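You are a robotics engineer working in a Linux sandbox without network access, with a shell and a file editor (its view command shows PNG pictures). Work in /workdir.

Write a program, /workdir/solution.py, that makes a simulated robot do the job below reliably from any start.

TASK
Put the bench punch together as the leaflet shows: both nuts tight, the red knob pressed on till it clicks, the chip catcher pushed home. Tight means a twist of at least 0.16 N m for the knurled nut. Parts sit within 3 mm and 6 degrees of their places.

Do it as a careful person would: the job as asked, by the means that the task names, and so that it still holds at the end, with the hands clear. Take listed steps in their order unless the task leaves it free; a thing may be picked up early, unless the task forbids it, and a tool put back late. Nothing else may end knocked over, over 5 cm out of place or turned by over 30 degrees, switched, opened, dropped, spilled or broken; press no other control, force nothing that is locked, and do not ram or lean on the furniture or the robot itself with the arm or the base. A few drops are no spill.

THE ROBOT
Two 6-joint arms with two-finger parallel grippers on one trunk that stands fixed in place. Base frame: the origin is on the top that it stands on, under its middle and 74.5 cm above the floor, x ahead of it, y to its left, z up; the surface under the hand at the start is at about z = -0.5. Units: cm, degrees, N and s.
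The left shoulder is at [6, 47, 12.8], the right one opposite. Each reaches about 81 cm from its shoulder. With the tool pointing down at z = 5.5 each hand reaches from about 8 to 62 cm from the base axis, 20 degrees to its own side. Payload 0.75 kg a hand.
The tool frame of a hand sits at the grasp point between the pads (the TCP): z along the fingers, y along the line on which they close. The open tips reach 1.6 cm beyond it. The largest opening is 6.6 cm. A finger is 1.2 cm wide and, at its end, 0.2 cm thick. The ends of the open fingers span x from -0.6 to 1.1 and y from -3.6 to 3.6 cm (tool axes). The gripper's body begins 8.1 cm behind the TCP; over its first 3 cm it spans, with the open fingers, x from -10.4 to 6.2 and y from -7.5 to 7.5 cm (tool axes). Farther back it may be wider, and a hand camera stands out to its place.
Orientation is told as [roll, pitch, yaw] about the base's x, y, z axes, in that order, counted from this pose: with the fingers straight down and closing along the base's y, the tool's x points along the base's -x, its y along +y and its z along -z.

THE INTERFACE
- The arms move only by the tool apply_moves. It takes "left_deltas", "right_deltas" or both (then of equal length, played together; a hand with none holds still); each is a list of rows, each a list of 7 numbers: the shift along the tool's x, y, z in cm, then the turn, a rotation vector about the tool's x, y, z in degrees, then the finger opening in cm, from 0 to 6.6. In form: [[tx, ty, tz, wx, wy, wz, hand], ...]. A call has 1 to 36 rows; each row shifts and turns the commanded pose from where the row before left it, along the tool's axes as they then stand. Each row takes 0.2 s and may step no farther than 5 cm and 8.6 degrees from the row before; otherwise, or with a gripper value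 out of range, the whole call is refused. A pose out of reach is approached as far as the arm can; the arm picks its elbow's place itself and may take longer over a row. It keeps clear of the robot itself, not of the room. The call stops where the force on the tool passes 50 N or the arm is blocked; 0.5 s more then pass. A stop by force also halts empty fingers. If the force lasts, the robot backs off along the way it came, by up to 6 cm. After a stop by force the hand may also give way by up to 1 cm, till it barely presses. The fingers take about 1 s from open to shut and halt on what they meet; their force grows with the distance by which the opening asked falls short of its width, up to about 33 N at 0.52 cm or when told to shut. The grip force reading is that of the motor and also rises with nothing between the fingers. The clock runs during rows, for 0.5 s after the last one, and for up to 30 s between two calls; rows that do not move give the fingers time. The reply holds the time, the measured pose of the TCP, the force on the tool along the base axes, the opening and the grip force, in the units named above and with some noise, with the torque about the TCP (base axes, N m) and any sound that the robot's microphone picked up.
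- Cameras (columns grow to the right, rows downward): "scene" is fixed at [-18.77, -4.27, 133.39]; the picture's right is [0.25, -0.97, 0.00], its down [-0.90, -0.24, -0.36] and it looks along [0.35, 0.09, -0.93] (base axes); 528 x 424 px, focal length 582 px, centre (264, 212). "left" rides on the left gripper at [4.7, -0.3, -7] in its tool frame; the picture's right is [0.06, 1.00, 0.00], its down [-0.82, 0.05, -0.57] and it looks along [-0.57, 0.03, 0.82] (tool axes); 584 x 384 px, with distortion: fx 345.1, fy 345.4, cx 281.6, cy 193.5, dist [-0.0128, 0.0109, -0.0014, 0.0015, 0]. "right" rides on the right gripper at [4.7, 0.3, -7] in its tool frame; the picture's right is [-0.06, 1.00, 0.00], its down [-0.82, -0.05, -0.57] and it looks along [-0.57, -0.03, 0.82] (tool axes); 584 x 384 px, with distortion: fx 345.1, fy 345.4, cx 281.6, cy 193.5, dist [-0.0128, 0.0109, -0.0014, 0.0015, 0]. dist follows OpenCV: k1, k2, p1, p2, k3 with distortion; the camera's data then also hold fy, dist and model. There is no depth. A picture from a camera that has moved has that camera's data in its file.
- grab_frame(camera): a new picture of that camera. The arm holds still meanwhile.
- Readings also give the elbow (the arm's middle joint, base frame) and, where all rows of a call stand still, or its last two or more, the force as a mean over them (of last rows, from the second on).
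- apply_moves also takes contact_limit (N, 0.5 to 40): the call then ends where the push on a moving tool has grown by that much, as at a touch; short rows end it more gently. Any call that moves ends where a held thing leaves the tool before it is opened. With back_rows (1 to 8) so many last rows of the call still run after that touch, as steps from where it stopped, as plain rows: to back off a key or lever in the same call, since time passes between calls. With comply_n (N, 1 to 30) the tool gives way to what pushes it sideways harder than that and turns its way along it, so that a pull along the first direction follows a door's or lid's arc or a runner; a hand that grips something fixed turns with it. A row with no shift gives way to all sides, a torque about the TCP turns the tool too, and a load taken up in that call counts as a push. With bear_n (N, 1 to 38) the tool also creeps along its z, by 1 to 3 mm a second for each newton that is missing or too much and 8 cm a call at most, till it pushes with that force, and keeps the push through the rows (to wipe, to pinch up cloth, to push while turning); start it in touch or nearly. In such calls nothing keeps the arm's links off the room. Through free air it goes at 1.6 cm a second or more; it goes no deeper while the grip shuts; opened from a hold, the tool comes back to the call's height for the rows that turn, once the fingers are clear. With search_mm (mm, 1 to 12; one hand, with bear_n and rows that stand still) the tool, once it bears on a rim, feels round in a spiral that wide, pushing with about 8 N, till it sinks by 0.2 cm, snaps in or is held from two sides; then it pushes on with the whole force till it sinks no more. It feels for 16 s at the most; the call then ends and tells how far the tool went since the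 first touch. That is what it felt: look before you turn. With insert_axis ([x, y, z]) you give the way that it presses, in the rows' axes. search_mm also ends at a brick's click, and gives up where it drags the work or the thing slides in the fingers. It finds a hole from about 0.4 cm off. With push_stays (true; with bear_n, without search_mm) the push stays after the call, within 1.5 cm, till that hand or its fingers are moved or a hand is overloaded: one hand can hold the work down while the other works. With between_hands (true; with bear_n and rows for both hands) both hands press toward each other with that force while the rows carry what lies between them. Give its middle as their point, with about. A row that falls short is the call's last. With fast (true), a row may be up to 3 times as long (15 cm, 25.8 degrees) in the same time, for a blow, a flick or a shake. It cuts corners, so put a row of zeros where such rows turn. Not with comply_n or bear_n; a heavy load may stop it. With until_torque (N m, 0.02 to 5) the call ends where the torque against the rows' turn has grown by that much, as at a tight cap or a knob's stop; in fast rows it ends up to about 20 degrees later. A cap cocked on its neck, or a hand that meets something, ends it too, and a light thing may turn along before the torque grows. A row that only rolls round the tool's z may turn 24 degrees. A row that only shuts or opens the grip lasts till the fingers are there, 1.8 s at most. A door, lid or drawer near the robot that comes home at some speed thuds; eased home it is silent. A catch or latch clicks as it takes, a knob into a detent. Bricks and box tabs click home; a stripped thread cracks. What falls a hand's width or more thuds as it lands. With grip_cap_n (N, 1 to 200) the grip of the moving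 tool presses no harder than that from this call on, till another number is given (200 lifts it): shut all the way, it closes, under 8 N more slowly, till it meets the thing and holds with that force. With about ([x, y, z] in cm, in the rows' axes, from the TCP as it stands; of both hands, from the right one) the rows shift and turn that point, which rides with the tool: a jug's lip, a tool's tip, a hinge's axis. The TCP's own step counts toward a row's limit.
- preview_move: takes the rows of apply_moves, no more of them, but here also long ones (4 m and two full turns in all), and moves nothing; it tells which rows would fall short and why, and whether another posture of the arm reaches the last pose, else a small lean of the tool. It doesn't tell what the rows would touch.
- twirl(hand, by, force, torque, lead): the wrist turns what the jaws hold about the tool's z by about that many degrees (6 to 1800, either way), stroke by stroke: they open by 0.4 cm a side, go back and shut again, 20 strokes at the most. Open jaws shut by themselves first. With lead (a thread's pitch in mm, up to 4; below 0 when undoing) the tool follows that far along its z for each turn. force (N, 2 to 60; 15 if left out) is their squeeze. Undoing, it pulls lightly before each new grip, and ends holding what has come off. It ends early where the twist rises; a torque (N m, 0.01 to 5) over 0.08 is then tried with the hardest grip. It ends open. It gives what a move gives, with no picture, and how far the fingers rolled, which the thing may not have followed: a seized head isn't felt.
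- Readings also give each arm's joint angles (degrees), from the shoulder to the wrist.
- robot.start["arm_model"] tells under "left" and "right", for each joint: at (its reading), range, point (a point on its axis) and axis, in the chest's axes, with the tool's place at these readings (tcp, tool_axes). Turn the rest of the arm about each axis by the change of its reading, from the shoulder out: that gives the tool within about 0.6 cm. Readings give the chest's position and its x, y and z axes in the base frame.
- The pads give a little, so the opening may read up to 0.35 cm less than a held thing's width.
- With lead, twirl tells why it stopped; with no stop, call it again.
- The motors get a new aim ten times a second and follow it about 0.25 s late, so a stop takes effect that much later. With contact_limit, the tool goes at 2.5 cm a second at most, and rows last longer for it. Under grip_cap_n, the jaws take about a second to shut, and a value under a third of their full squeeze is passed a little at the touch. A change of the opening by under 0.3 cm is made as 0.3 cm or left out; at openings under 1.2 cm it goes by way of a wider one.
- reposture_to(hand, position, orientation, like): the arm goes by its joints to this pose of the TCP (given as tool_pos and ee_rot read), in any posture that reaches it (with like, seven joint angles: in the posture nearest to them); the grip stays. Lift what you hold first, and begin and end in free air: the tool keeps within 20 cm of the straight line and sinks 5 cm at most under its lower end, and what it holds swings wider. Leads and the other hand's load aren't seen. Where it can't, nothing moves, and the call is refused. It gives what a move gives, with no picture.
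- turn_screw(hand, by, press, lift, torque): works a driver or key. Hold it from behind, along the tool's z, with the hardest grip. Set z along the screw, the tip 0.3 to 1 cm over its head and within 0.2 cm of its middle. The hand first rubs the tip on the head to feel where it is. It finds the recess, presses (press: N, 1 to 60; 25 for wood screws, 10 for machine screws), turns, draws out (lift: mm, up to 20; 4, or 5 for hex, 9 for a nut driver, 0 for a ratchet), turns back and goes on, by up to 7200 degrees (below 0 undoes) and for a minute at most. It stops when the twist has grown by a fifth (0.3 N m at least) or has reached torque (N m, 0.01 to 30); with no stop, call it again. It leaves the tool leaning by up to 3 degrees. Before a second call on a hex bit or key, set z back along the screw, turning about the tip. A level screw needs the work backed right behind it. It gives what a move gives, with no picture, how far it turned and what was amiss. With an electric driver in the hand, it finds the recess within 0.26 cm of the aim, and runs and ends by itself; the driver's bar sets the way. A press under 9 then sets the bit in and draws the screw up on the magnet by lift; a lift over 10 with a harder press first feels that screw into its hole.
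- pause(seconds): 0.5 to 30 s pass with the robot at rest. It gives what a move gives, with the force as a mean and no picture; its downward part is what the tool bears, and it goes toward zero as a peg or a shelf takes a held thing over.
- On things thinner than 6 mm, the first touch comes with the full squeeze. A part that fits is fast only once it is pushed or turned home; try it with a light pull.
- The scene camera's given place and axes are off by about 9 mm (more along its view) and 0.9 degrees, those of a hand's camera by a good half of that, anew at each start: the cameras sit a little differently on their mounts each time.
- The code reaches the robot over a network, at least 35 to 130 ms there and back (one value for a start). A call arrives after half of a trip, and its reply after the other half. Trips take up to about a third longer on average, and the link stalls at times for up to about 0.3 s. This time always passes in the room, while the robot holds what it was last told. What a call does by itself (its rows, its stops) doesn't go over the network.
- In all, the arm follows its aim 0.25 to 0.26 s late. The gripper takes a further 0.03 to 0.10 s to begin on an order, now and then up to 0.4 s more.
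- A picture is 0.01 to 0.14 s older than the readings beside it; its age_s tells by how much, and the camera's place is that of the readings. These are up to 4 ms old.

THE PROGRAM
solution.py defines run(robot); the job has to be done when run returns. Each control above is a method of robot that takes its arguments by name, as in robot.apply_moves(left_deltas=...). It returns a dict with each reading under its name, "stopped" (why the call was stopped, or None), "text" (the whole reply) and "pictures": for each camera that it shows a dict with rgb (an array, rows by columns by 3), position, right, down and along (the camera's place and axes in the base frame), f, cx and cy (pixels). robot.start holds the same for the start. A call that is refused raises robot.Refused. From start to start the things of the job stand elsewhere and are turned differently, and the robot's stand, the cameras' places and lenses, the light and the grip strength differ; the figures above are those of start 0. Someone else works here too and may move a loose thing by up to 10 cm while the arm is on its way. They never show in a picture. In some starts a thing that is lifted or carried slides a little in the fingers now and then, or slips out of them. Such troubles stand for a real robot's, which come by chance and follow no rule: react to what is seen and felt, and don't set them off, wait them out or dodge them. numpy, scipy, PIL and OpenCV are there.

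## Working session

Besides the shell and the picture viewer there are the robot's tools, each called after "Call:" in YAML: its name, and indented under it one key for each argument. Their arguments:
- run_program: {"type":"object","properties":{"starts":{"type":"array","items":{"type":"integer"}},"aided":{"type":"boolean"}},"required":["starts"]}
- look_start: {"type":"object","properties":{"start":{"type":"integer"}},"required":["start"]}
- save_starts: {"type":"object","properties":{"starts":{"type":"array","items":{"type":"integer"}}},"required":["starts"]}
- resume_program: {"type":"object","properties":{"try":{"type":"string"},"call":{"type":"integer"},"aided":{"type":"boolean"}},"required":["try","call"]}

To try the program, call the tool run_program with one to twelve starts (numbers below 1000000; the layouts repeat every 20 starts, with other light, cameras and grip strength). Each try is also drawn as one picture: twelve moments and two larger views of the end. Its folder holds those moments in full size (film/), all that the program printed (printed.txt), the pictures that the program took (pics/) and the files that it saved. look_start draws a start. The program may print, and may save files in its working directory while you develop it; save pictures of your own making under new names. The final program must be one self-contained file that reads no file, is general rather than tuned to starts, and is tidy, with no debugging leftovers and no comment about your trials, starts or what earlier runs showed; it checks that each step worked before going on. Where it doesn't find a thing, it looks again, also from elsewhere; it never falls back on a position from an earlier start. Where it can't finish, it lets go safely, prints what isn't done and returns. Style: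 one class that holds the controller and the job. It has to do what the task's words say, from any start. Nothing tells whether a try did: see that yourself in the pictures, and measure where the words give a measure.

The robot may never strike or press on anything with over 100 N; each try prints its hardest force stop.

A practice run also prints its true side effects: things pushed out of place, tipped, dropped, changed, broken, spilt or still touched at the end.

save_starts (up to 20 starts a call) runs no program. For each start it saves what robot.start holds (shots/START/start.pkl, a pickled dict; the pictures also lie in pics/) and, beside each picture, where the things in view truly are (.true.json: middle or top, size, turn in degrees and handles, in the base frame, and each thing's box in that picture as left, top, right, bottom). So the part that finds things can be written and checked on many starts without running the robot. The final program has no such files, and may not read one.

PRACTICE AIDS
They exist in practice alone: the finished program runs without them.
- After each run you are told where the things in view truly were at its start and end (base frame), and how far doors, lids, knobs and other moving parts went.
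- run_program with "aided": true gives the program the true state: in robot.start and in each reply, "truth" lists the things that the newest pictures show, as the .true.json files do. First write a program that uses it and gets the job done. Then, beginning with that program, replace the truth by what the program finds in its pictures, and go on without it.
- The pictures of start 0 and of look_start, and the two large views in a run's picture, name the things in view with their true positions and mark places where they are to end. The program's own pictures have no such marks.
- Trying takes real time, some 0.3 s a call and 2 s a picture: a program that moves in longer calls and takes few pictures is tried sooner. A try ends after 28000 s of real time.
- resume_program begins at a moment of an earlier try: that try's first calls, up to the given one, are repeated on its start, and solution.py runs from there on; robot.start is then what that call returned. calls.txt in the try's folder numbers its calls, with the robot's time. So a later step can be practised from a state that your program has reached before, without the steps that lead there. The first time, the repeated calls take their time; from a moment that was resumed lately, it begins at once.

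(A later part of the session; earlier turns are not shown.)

Call:
run_program:
  starts: [211,212,213,215,217,218,221,222,223,224,225,230]
  aided: false

```text
start 211: the program ran to its end; ended at 1965 s after 998 calls; force stops 0; side effects: none; picture: runs/065_start211/film.png
truly, at the start (base frame, cm): bench punch base middle [25.1, 3.7, 5.0], turned -178.0 degrees; chip catcher middle [15.3, 30.4, 0.7], turned 13.0 degrees; guide block middle [34.0, 23.5, 1.7], turned -92.0 degrees; press bar middle [26.4, 23.7, 1.9], turned -92.0 degrees; die bush middle [16.3, -20.4, 0.7], turned -171.0 degrees; punch spring middle [25.8, -24.3, 1.0], turned -133.0 degrees; cutter pin middle [34.0, -27.1, 2.2], turned 101.0 degrees; die bush middle [16.6, -35.8, 0.7], turned 3.0 degrees; punch spring middle [9.9, -33.6, -0.2], turned 91.0 degrees; cutter pin middle [33.4, -22.3, 2.2], turned 162.0 degrees; knurled nut middle [11.3, -27.2, 0.2], turned -105.0 degrees; knurled nut middle [27.2, -19.8, 0.5], turned -21.0 degrees; palm knob middle [20.0, 19.7, 1.2], turned 144.0 degrees; punch bar board middle [24.2, 23.8, -0.1], turned -92.0 degrees; punch leaflet middle [51.1, -5.1, 12.3], turned -89.0 degrees; punch parts board middle [25.5, -27.9, 0.8], turned -89.0 degrees
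truly, at the end (base frame, cm): bench punch base middle [25.1, 3.7, 5.0], turned -177.0 degrees; chip catcher middle [25.0, 5.9, 0.6], turned -177.0 degrees; guide block middle [25.1, 3.7, 4.5], turned 3.0 degrees; press bar middle [25.2, 3.7, 9.6], turned 3.0 degrees; die bush middle [29.1, 3.9, 2.5], turned -140.0 degrees; punch spring middle [29.2, 3.8, 6.2], turned -84.0 degrees; cutter pin middle [21.1, 3.6, 6.2], turned 165.0 degrees; die bush middle [21.2, 3.6, 2.5], turned 68.0 degrees; punch spring middle [21.2, 3.6, 6.2], turned -42.0 degrees; cutter pin middle [29.1, 3.9, 6.2], turned -177.0 degrees; knurled nut middle [14.9, 3.2, 10.5], turned -35.0 degrees; knurled nut middle [35.3, 4.2, 10.5], turned 60.0 degrees; palm knob middle [25.2, 3.7, 11.1], turned 133.0 degrees; punch parts board middle [25.5, -27.9, 0.8], turned -89.0 degrees; punch bar board middle [24.3, 23.0, -0.1], turned -92.0 degrees
The bench punch is together.

start 212: the program ran to its end; ended at 1765 s after 835 calls; force stops 0; side effects: none; picture: runs/065_start212/film.png
truly, at the start (base frame, cm): bench punch base middle [28.9, -7.0, 5.4], turned -137.0 degrees; chip catcher middle [27.7, 23.5, 1.1], turned -2.0 degrees; guide block middle [43.7, 23.1, 2.1], turned -96.0 degrees; press bar middle [36.9, 21.5, 2.3], turned -95.0 degrees; die bush middle [25.9, -21.9, 1.1], turned -161.0 degrees; punch spring middle [27.0, -30.2, 1.4], turned -167.0 degrees; cutter pin middle [33.5, -23.7, 2.6], turned -98.0 degrees; die bush middle [31.0, -38.1, 1.1], turned -33.0 degrees; punch spring middle [19.8, -30.1, 1.4], turned 120.0 degrees; cutter pin middle [19.6, -21.8, 2.6], turned 31.0 degrees; knurled nut middle [23.0, -36.8, 0.9], turned -104.0 degrees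; knurled nut middle [18.7, -35.2, 0.9], turned -4.0 degrees; palm knob middle [26.2, 36.7, 1.1], turned 156.0 degrees; punch bar board middle [34.7, 21.7, 0.3], turned -95.0 degrees; punch parts board middle [30.4, -30.4, 1.2], turned -96.0 degrees; punch leaflet middle [58.1, -16.0, 12.7], turned -98.0 degrees
truly, at the end (base frame, cm): bench punch base middle [28.1, -6.3, 5.4], turned -126.0 degrees; chip catcher middle [26.3, -4.9, 1.0], turned -126.0 degrees; guide block middle [28.1, -6.3, 4.9], turned 54.0 degrees; press bar middle [28.1, -6.4, 9.9], turned 54.0 degrees; die bush middle [30.4, -3.0, 2.9], turned -77.0 degrees; punch spring middle [30.5, -3.1, 6.6], turned -155.0 degrees; knurled nut middle [22.0, -14.5, 10.9], turned -65.0 degrees; knurled nut middle [34.1, 1.9, 10.9], turned -8.0 degrees; palm knob middle [28.1, -6.4, 11.5], turned 3.0 degrees; punch parts board middle [30.4, -30.4, 1.2], turned -96.0 degrees; punch bar board middle [34.7, 21.7, 0.3], turned -95.0 degrees
The bench punch is together.

start 213: the program ran to its end; ended at 1694 s after 800 calls; force stops 0; side effects: none; picture: runs/065_start213/film.png
truly, at the start (base frame, cm): bench punch base middle [27.7, -5.5, 5.8], turned 92.0 degrees; chip catcher middle [19.3, 28.9, 1.5], turned 172.0 degrees; guide block middle [37.9, 35.2, 2.1], turned -94.0 degrees; press bar middle [30.9, 24.4, 2.6], turned -81.0 degrees; die bush middle [43.7, -22.2, 1.4], turned -175.0 degrees; punch spring middle [43.4, -30.6, 1.8], turned -48.0 degrees; cutter pin middle [29.8, -33.5, 2.9], turned 151.0 degrees; die bush middle [28.2, -38.5, 1.4], turned -81.0 degrees; cutter pin middle [37.2, -22.9, 2.9], turned -47.0 degrees; knurled nut middle [28.8, -29.2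, 1.3], turned -34.0 degrees; knurled nut middle [41.8, -37.4, 1.3], turned -73.0 degrees; palm knob middle [22.1, 19.0, 1.9], turned -159.0 degrees; punch parts board middle [36.5, -30.2, 1.6], turned -83.0 degrees; punch bar board middle [28.7, 24.1, 0.7], turned -81.0 degrees; punch leaflet middle [59.7, -4.2, 13.0], turned -84.0 degrees
truly, at the end (base frame, cm): bench punch base middle [27.5, -5.6, 5.8], turned 90.0 degrees; chip catcher middle [29.8, -5.7, 1.3], turned 90.0 degrees; guide block middle [27.5, -5.7, 5.3], turned 91.0 degrees; press bar middle [27.5, -5.6, 10.3], turned -90.0 degrees; knurled nut middle [27.6, -15.8, 11.2], turned -12.0 degrees; knurled nut middle [27.4, 4.6, 11.2], turned 3.0 degrees; palm knob middle [27.5, -5.6, 11.8], turned -158.0 degrees; punch parts board middle [36.5, -30.2, 1.6], turned -83.0 degrees; punch bar board middle [28.7, 24.1, 0.7], turned -81.0 degrees
The bench punch is together.

start 215: the program ran to its end; ended at 1821 s after 850 calls; force stops 0; side effects: none; picture: runs/065_start215/film.png
truly, at the start (base frame, cm): bench punch base middle [28.5, 3.1, 5.3], turned 178.0 degrees; chip catcher middle [23.9, 34.1, 1.1], turned -25.0 degrees; guide block middle [42.0, 29.5, 2.1], turned -90.0 degrees; press bar middle [34.4, 29.5, 2.2], turned -90.0 degrees; die bush middle [37.4, -14.9, 1.0], turned 87.0 degrees; punch spring middle [22.9, -20.6, 1.4], turned -83.0 degrees; cutter pin middle [37.6, -20.8, 2.5], turned -39.0 degrees; die bush middle [18.9, -20.8, 1.0], turned 23.0 degrees; punch spring middle [34.2, -29.3, 1.4], turned 6.0 degrees; cutter pin middle [39.4, -26.5, 2.5], turned 22.0 degrees; knurled nut middle [29.7, -13.9, 0.5], turned 16.0 degrees; knurled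 nut middle [18.1, -27.1, 0.4], turned -30.0 degrees; palm knob middle [25.2, 15.5, 1.1], turned -12.0 degrees; punch bar board middle [32.2, 29.5, 0.3], turned -90.0 degrees; punch parts board middle [32.3, -23.0, 1.2], turned -90.0 degrees; punch leaflet middle [57.2, 1.5, 12.6], turned -90.0 degrees
truly, at the end (base frame, cm): bench punch base middle [28.4, 3.4, 5.3], turned 179.0 degrees; chip catcher middle [28.6, 5.7, 0.9], turned 179.0 degrees; guide block middle [28.4, 3.4, 4.9], turned -1.0 degrees; press bar middle [28.4, 3.3, 9.9], turned -1.0 degrees; die bush middle [24.3, 3.5, 2.8], turned 131.0 degrees; punch spring middle [32.5, 3.4, 6.5], turned -61.0 degrees; cutter pin middle [32.4, 3.2, 6.5], turned -2.0 degrees; die bush middle [32.4, 3.4, 2.8], turned 55.0 degrees; punch spring middle [24.5, 3.4, 6.5], turned 20.0 degrees; cutter pin middle [24.5, 3.5, 6.5], turned 80.0 degrees; knurled nut middle [18.2, 3.6, 10.8], turned -174.0 degrees; knurled nut middle [38.6, 3.2, 10.8], turned 174.0 degrees; palm knob middle [28.4, 3.3, 11.4], turned 106.0 degrees; punch bar board middle [32.2, 29.5, 0.3], turned -90.0 degrees; punch parts board middle [32.3, -23.1, 1.2], turned -90.0 degrees
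The bench punch is together.

start 217: the program ran to its end; ended at 1621 s after 788 calls; force stops 0; side effects: none; picture: runs/065_start217/film.png
truly, at the start (base frame, cm): bench punch base middle [26.0, -9.0, 5.2], turned -8.0 degrees; chip catcher middle [24.9, 33.6, 1.0], turned -7.0 degrees; guide block middle [45.7, 25.4, 2.0], turned -94.0 degrees; press bar middle [38.1, 25.9, 2.1], turned -94.0 degrees; die bush middle [26.4, -22.1, 1.0], turned -166.0 degrees; punch spring middle [34.5, -23.8, 1.3], turned -96.0 degrees; cutter pin middle [37.7, -34.8, 2.4], turned 127.0 degrees; die bush middle [35.4, -20.3, 0.9], turned 128.0 degrees; punch spring middle [29.2, -18.5, 1.3], turned -39.0 degrees; cutter pin middle [38.7, -27.8, 2.4], turned -150.0 degrees; knurled nut middle [32.1, -34.8, 0.8], turned 147.0 degrees; knurled nut middle [16.3, -20.7, 0.5], turned 84.0 degrees; palm knob middle [31.0, 17.8, 1.4], turned 8.0 degrees; punch parts board middle [30.7, -27.0, 1.1], turned -96.0 degrees; punch bar board middle [35.9, 26.1, 0.2], turned -94.0 degrees; punch leaflet middle [58.8, -7.9, 12.5], turned -96.0 degrees
truly, at the end (base frame, cm): bench punch base middle [26.0, -9.0, 5.2], turned -8.0 degrees; chip catcher middle [25.7, -11.2, 0.8], turned -8.0 degrees; guide block middle [25.9, -8.9, 4.8], turned 172.0 degrees; press bar middle [26.0, -9.0, 9.8], turned 172.0 degrees; punch spring middle [22.0, -8.3, 6.5], turned -16.0 degrees; knurled nut middle [36.1, -10.4, 10.7], turned 177.0 degrees; knurled nut middle [15.9, -7.6, 10.7], turned 167.0 degrees; palm knob middle [26.0, -9.0, 11.3], turned 0.0 degrees; punch parts board middle [30.7, -26.9, 1.1], turned -96.0 degrees; punch bar board middle [35.9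, 26.1, 0.2], turned -94.0 degrees
The bench punch is together.

start 218: the program ran to its end; ended at 1989 s after 981 calls; force stops 0; side effects: none; picture: runs/065_start218/film.png
truly, at the start (base frame, cm): bench punch base middle [28.0, -8.3, 5.1], turned -20.0 degrees; chip catcher middle [26.6, 34.3, 0.8], turned 6.0 degrees; guide block middle [44.3, 15.9, 1.7], turned 94.0 degrees; press bar middle [36.9, 23.7, 1.9], turned -93.0 degrees; die bush middle [40.6, -18.1, -0.1], turned 172.0 degrees; punch spring middle [23.6, -36.9, 1.1], turned -43.0 degrees; cutter pin middle [27.8, -21.8, 2.2], turned 78.0 degrees; die bush middle [35.1, -21.7, 0.7], turned 172.0 degrees; cutter pin middle [30.1, -29.9, 0.5], turned 45.0 degrees; knurled nut middle [23.2, -25.6, 0.6], turned -95.0 degrees; knurled nut middle [19.2, -31.5, 0.6], turned -61.0 degrees; palm knob middle [26.0, 25.1, 1.2], turned 68.0 degrees; punch parts board middle [31.8, -29.9, 0.9], turned -95.0 degrees; punch bar board middle [34.7, 23.8, 0.0], turned -93.0 degrees; punch leaflet middle [60.0, -8.4, 12.3], turned -93.0 degrees
truly, at the end (base frame, cm): bench punch base middle [27.9, -8.5, 5.1], turned -20.0 degrees; chip catcher middle [27.2, -10.6, 0.7], turned -20.0 degrees; guide block middle [27.9, -8.4, 4.6], turned -19.0 degrees; press bar middle [27.9, -8.6, 9.6], turned 160.0 degrees; die bush middle [24.2, -7.1, 2.5], turned -162.0 degrees; punch spring middle [24.2, -7.1, 6.3], turned -56.0 degrees; knurled nut middle [18.3, -5.0, 10.5], turned -61.0 degrees; knurled nut middle [37.5, -11.9, 10.5], turned -66.0 degrees; palm knob middle [27.9, -8.6, 11.1], turned 50.0 degrees; punch parts board middle [31.8, -29.9, 0.9], turned -95.0 degrees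; punch bar board middle [34.7, 23.8, 0.0], turned -93.0 degrees
The bench punch is together.

start 221: the program ran to its end; ended at 1840 s after 897 calls; force stops 0; side effects: none; picture: runs/065_start221/film.png
truly, at the start (base frame, cm): bench punch base middle [26.3, 1.4, 5.0], turned -33.0 degrees; chip catcher middle [22.2, 42.2, 0.7], turned -142.0 degrees; guide block middle [46.1, 35.6, 1.2], turned -81.0 degrees; press bar middle [36.8, 33.5, 1.9], turned -93.0 degrees; die bush middle [26.2, -10.3, -0.1], turned -27.0 degrees; punch spring middle [30.5, -17.1, 1.0], turned 34.0 degrees; cutter pin middle [39.1, -15.9, 2.2], turned 150.0 degrees; die bush middle [39.0, -24.7, 0.7], turned -88.0 degrees; punch spring middle [14.7, -14.5, -0.2], turned -95.0 degrees; cutter pin middle [28.9, -30.1, 2.2], turned -131.0 degrees; knurled nut middle [17.6, -20.0, 0.5], turned 89.0 degrees; knurled nut middle [21.1, -29.9, 0.5], turned -54.0 degrees; palm knob middle [27.5, 24.2, 1.2], turned -58.0 degrees; punch bar board middle [32.4, 29.5, -0.1], turned -95.0 degrees; punch parts board middle [29.3, -22.9, 0.8], turned -95.0 degrees; punch leaflet middle [57.5, -0.3, 12.3], turned -92.0 degrees
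truly, at the end (base frame, cm): bench punch base middle [26.1, 1.0, 5.0], turned -32.0 degrees; chip catcher middle [24.9, -0.9, 0.6], turned -32.0 degrees; guide block middle [26.1, 1.1, 4.5], turned -32.0 degrees; press bar middle [26.1, 1.0, 9.6], turned -32.0 degrees; knurled nut middle [17.4, 6.4, 10.5], turned 162.0 degrees; knurled nut middle [34.7, -4.3, 10.5], turned -47.0 degrees; palm knob middle [26.1, 1.0, 11.1], turned -75.0 degrees; punch bar board middle [32.4, 29.5, -0.1], turned -95.0 degrees; punch parts board middle [29.3, -22.9, 0.8], turned -95.0 degrees
The bench punch is together.

start 222: the program ran to its end; ended at 1879 s after 1194 calls; force stops 0; side effects: none; picture: runs/065_start222/film.png
truly, at the start (base frame, cm): bench punch base middle [28.4, 2.4, 5.8], turned -77.0 degrees; chip catcher middle [25.2, 33.8, 1.5], turned 97.0 degrees; guide block middle [43.2, 41.3, 2.3], turned -89.0 degrees; press bar middle [32.6, 34.7, 2.3], turned -83.0 degrees; die bush middle [41.1, -15.3, 1.5], turned 71.0 degrees; punch spring middle [21.2, -14.4, 1.8], turned -4.0 degrees; cutter pin middle [20.6, -17.6, 3.0], turned 96.0 degrees; die bush middle [36.6, -11.8, 0.8], turned -2.0 degrees; punch spring middle [24.5, -25.6, 1.8], turned -54.0 degrees; cutter pin middle [38.0, -22.8, 3.0], turned 158.0 degrees; knurled nut middle [26.5, -12.6, 0.7], turned 70.0 degrees; knurled nut middle [17.7, -28.9, 0.8], turned -31.0 degrees; palm knob middle [25.8, 24.4, 2.0], turned 176.0 degrees; punch parts board middle [32.5, -22.5, 1.6], turned -94.0 degrees; punch bar board middle [34.1, 31.5, 0.7], turned -83.0 degrees; punch leaflet middle [60.3, 1.2, 13.1], turned -91.0 degrees
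truly, at the end (base frame, cm): bench punch base middle [28.3, 2.6, 5.8], turned -77.0 degrees; chip catcher middle [26.1, 2.1, 1.4], turned -77.0 degrees; guide block middle [28.3, 2.7, 5.3], turned 103.0 degrees; press bar middle [28.3, 2.6, 10.4], turned -77.0 degrees; die bush middle [27.3, 6.4, 3.3], turned 44.0 degrees; punch spring middle [27.4, 6.5, 7.0], turned -7.0 degrees; cutter pin middle [27.4, 6.6, 7.0], turned 109.0 degrees; die bush middle [29.3, -1.4, 3.3], turned -143.0 degrees; punch spring middle [29.3, -1.2, 7.0], turned -41.0 degrees; cutter pin middle [29.2, -1.2, 7.0], turned -173.0 degrees; knurled nut middle [25.9, 12.5, 11.3], turned -162.0 degrees; knurled nut middle [30.6, -7.3, 11.3], turned -145.0 degrees; palm knob middle [28.3, 2.6, 11.9], turned 159.0 degrees; punch bar board middle [34.2, 31.5, 0.7], turned -83.0 degrees; punch parts board middle [32.5, -22.5, 1.6], turned -94.0 degrees
The bench punch is together.

start 223: the program ran to its end; ended at 1882 s after 968 calls; force stops 0; side effects: none; picture: runs/065_start223/film.png
truly, at the start (base frame, cm): bench punch base middle [30.8, -0.8, 5.1], turned -15.0 degrees; chip catcher middle [26.0, 31.4, 0.8], turned 39.0 degrees; guide block middle [48.6, 29.2, 0.7], turned -124.0 degrees; press bar middle [36.1, 24.5, 2.0], turned -92.0 degrees; die bush middle [24.0, -35.7, 0.8], turned 128.0 degrees; punch spring middle [37.5, -20.4, 1.1], turned -145.0 degrees; cutter pin middle [41.4, -34.4, 2.3], turned 114.0 degrees; die bush middle [32.7, -23.1, 0.8], turned -25.0 degrees; punch spring middle [36.3, -29.0, 1.1], turned 148.0 degrees; cutter pin middle [23.5, -20.7, 2.3], turned 88.0 degrees; knurled nut middle [20.0, -26.2, 0.6], turned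 142.0 degrees; knurled nut middle [18.0, -34.8, 0.3], turned 52.0 degrees; palm knob middle [22.6, 14.3, 1.3], turned -18.0 degrees; punch bar board middle [33.9, 24.6, 0.0], turned -92.0 degrees; punch parts board middle [32.3, -28.4, 0.9], turned -91.0 degrees; punch leaflet middle [57.9, -4.5, 12.4], turned -91.0 degrees
truly, at the end (base frame, cm): bench punch base middle [28.9, -3.9, 5.1], turned -29.0 degrees; chip catcher middle [27.8, -5.9, 0.7], turned -29.0 degrees; guide block middle [28.9, -3.8, 4.6], turned -29.0 degrees; press bar middle [29.0, -4.0, 9.6], turned -29.0 degrees; knurled nut middle [20.0, 1.0, 10.6], turned 165.0 degrees; knurled nut middle [37.9, -8.8, 10.6], turned 77.0 degrees; palm knob middle [29.0, -4.0, 11.2], turned -16.0 degrees; punch parts board middle [32.3, -28.4, 0.9], turned -91.0 degrees; punch bar board middle [33.9, 24.6, 0.0], turned -92.0 degrees
The bench punch is together.

start 224: the program ran to its end; ended at 1643 s after 766 calls; force stops 0; side effects: none; picture: runs/065_start224/film.png
truly, at the start (base frame, cm): bench punch base middle [26.2, -4.3, 5.6], turned 159.0 degrees; chip catcher middle [19.9, 27.2, 1.3], turned -78.0 degrees; guide block middle [46.0, 26.8, 1.9], turned -122.0 degrees; press bar middle [33.8, 18.7, 2.5], turned -92.0 degrees; die bush middle [18.0, -24.3, 1.3], turned 108.0 degrees; punch spring middle [23.1, -34.9, 1.6], turned -49.0 degrees; cutter pin middle [35.6, -24.5, 2.8], turned 120.0 degrees; die bush middle [31.0, -40.3, 1.3], turned 169.0 degrees; punch spring middle [36.2, -32.7, 1.6], turned 0.0 degrees; cutter pin middle [27.8, -33.3, 2.8], turned -122.0 degrees; knurled nut middle [21.7, -39.6, 1.1], turned -86.0 degrees; knurled nut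 middle [28.4, -23.3, 0.7], turned 161.0 degrees; palm knob middle [23.1, 13.6, 1.8], turned -137.0 degrees; punch parts board middle [29.8, -32.6, 1.4], turned -92.0 degrees; punch leaflet middle [55.8, -9.1, 12.9], turned -92.0 degrees; punch bar board middle [31.6, 18.8, 0.5], turned -92.0 degrees
truly, at the end (base frame, cm): bench punch base middle [26.2, -4.4, 5.6], turned 159.0 degrees; chip catcher middle [27.0, -2.2, 1.2], turned 159.0 degrees; guide block middle [26.2, -4.3, 5.1], turned 159.0 degrees; press bar middle [26.1, -4.4, 10.2], turned -21.0 degrees; die bush middle [29.9, -5.8, 3.1], turned 118.0 degrees; punch spring middle [22.6, -2.9, 6.8], turned -9.0 degrees; die bush middle [22.3, -3.0, 3.1], turned -133.0 degrees; punch spring middle [29.9, -5.7, 6.8], turned -23.0 degrees; knurled nut middle [16.7, -0.7, 11.1], turned -20.0 degrees; knurled nut middle [35.7, -8.0, 11.1], turned -65.0 degrees; palm knob middle [26.1, -4.4, 11.7], turned -128.0 degrees; punch parts board middle [29.8, -32.6, 1.4], turned -92.0 degrees; punch bar board middle [31.6, 18.8, 0.5], turned -92.0 degrees
The bench punch is together.

start 225: the program ran to its end; ended at 1658 s after 794 calls; force stops 0; side effects: none; picture: runs/065_start225/film.png
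truly, at the start (base frame, cm): bench punch base middle [23.1, -2.7, 5.7], turned -176.0 degrees; chip catcher middle [20.6, 33.3, 1.5], turned 6.0 degrees; guide block middle [40.3, 21.2, 2.5], turned -99.0 degrees; press bar middle [32.8, 22.4, 2.6], turned -99.0 degrees; die bush middle [10.5, -19.8, 0.6], turned -72.0 degrees; cutter pin middle [23.3, -22.4, 2.9], turned 121.0 degrees; die bush middle [29.8, -22.4, 1.4], turned 117.0 degrees; punch spring middle [17.8, -26.4, 1.8], turned -116.0 degrees; cutter pin middle [36.5, -32.7, 2.9], turned -95.0 degrees; knurled nut middle [18.9, -31.1, 1.3], turned -35.0 degrees; knurled nut middle [35.7, -19.7, 0.8], turned 116.0 degrees; palm knob middle [18.8, 14.9, 1.9], turned -29.0 degrees; punch parts board middle [27.3, -28.4, 1.6], turned -95.0 degrees; punch leaflet middle [54.7, -7.2, 13.0], turned -94.0 degrees; punch bar board middle [30.7, 22.7, 0.7], turned -99.0 degrees
truly, at the end (base frame, cm): bench punch base middle [23.1, -2.7, 5.7], turned -176.0 degrees; chip catcher middle [23.0, -0.5, 1.4], turned -176.0 degrees; guide block middle [23.1, -2.8, 5.3], turned 4.0 degrees; press bar middle [23.2, -2.7, 10.3], turned 4.0 degrees; punch spring middle [19.1, -3.0, 6.9], turned -14.0 degrees; punch spring middle [27.1, -2.5, 6.9], turned -111.0 degrees; knurled nut middle [12.9, -3.4, 11.2], turned 25.0 degrees; knurled nut middle [33.3, -2.1, 11.2], turned -79.0 degrees; palm knob middle [23.2, -2.7, 11.8], turned -25.0 degrees; punch parts board middle [27.3, -28.5, 1.6], turned -95.0 degrees; punch bar board middle [30.7, 22.7, 0.7], turned -99.0 degrees
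The bench punch is together.

start 230: the program ran to its end; ended at 2329 s after 1114 calls; force stops 0; side effects: none; picture: runs/065_start230/film.png
truly, at the start (base frame, cm): bench punch base middle [31.6, -4.4, 5.7], turned -15.0 degrees; chip catcher middle [21.1, 31.7, 1.4], turned -85.0 degrees; guide block middle [48.1, 31.4, 1.3], turned 64.0 degrees; press bar middle [36.2, 24.7, 2.6], turned -88.0 degrees; die bush middle [28.7, -17.3, 0.7], turned 7.0 degrees; punch spring middle [43.8, -19.9, 1.7], turned -142.0 degrees; cutter pin middle [23.8, -23.9, 2.9], turned 132.0 degrees; die bush middle [38.1, -29.0, 1.4], turned 14.0 degrees; punch spring middle [19.9, -29.8, 0.5], turned -88.0 degrees; cutter pin middle [45.3, -35.1, 2.9], turned 152.0 degrees; knurled nut middle [21.4, -34.7, 0.7], turned -31.0 degrees; knurled nut middle [26.7, -31.6, 1.2], turned -88.0 degrees; palm knob middle [24.2, 14.7, 1.9], turned 3.0 degrees; punch parts board middle [35.6, -27.8, 1.5], turned -88.0 degrees; punch bar board middle [34.0, 24.6, 0.6], turned -88.0 degrees; punch leaflet middle [61.1, -4.1, 13.0], turned -89.0 degrees
truly, at the end (base frame, cm): bench punch base middle [31.7, -4.3, 5.7], turned -15.0 degrees; chip catcher middle [31.1, -6.5, 1.3], turned -15.0 degrees; guide block middle [31.7, -4.2, 5.2], turned 165.0 degrees; press bar middle [31.7, -4.4, 10.3], turned -15.0 degrees; die bush middle [27.8, -3.3, 3.2], turned 68.0 degrees; knurled nut middle [41.5, -6.8, 11.2], turned 4.0 degrees; knurled nut middle [21.8, -1.7, 11.2], turned -39.0 degrees; palm knob middle [31.7, -4.4, 11.8], turned 5.0 degrees; punch parts board middle [35.6, -27.8, 1.5], turned -88.0 degrees; punch bar board middle [33.9, 24.7,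 0.6], turned -88.0 degrees
The bench punch is together.
```

```bash
cd /workdir; cat dev/t_end.py; echo ----; cat dev/t_all.py; python3 dev/t_end.py 065 2; ls runs/065_start222 runs/065_start222/pics | head -20; ls runs/065_start222/pics | wc -l
```

```text
from v import *
import os
ims=[];lab=[]
for d in sorted(glob.glob(f'/workdir/runs/{sys.argv[1]}_*')):
    F=sorted(glob.glob(d+'/pics/*.png'),key=lambda f:int(os.path.basename(f).split('_')[0]))
    ims.append(cv2.imread(F[-int(sys.argv[2])])[:,:,::-1]);lab.append(d[-3:])
show(ims,3,0.9,labels=lab,gamma=0.55)
----
from v import *
import os
F=sorted(glob.glob(f'/workdir/runs/{sys.argv[1]}/pics/*.png'),key=lambda f:int(os.path.basename(f).split('_')[0]))[33:]
ims=[cv2.resize(cv2.imread(f)[:,:,::-1],(146,96),interpolation=cv2.INTER_AREA) for f in F]
show(ims,13,1,labels=[os.path.basename(f)[:-4].replace('_right','r').replace('_left','l') for f in F],gamma=0.55)
runs/065_start222:
calls.txt
film
film.png
pics
printed.txt
solution.py

runs/065_start222/pics:
000_left.json
000_left.png
000_right.json
000_right.png
000_scene.json
000_scene.png
004_left.json
004_left.png
006_left.json
006_left.png
009_left.json
390
```

View /workdir/tmp/a.png

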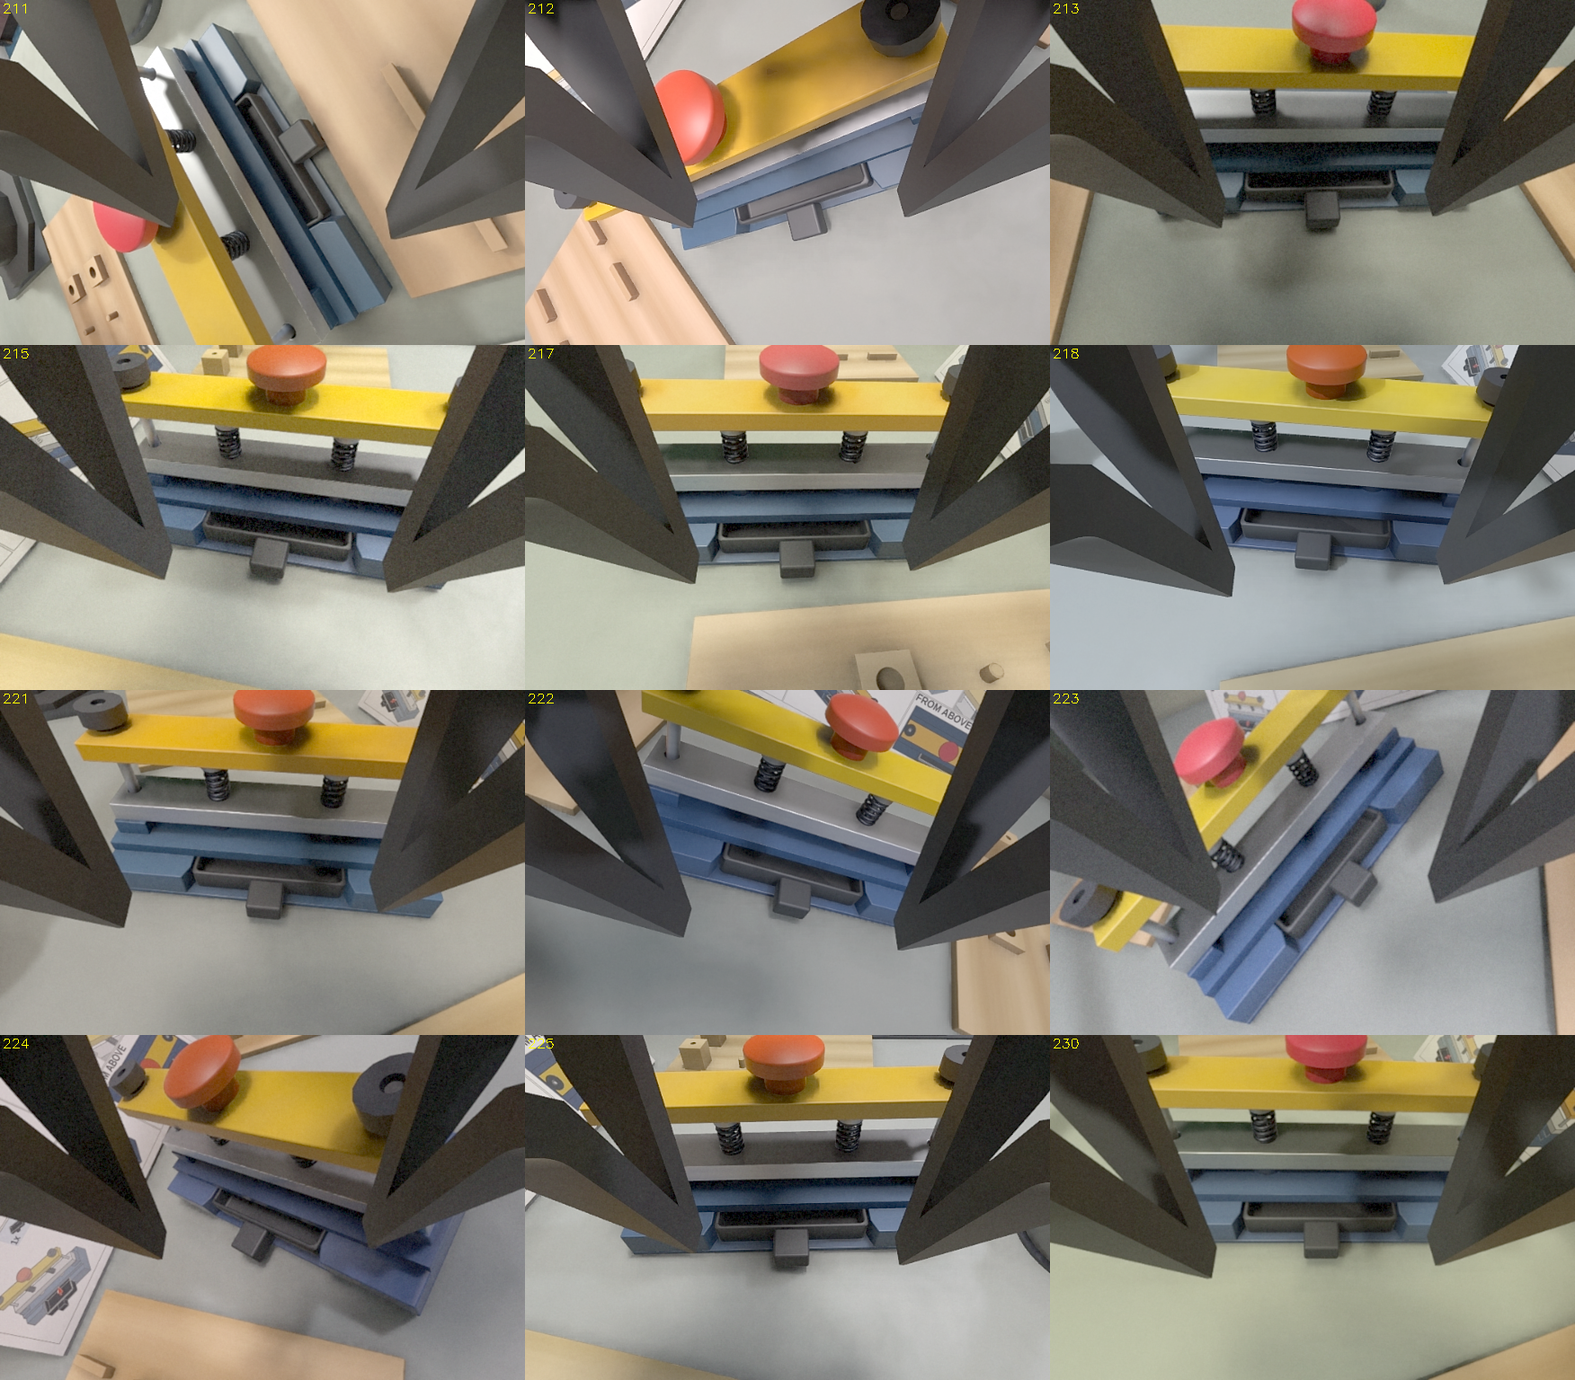

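```bash
cd /workdir && for s in 211 212 213 215 217 218 221 222 223 224 225 230; do python3 dev/t_all.py 065_start$s && cp tmp/a.png tmp/all_$s.png; done; ls tmp/all_*
```

```text
tmp/all_211.png
tmp/all_212.png
tmp/all_213.png
tmp/all_215.png
tmp/all_217.png
tmp/all_218.png
tmp/all_221.png
tmp/all_222.png
tmp/all_223.png
tmp/all_224.png
tmp/all_225.png
tmp/all_230.png
```

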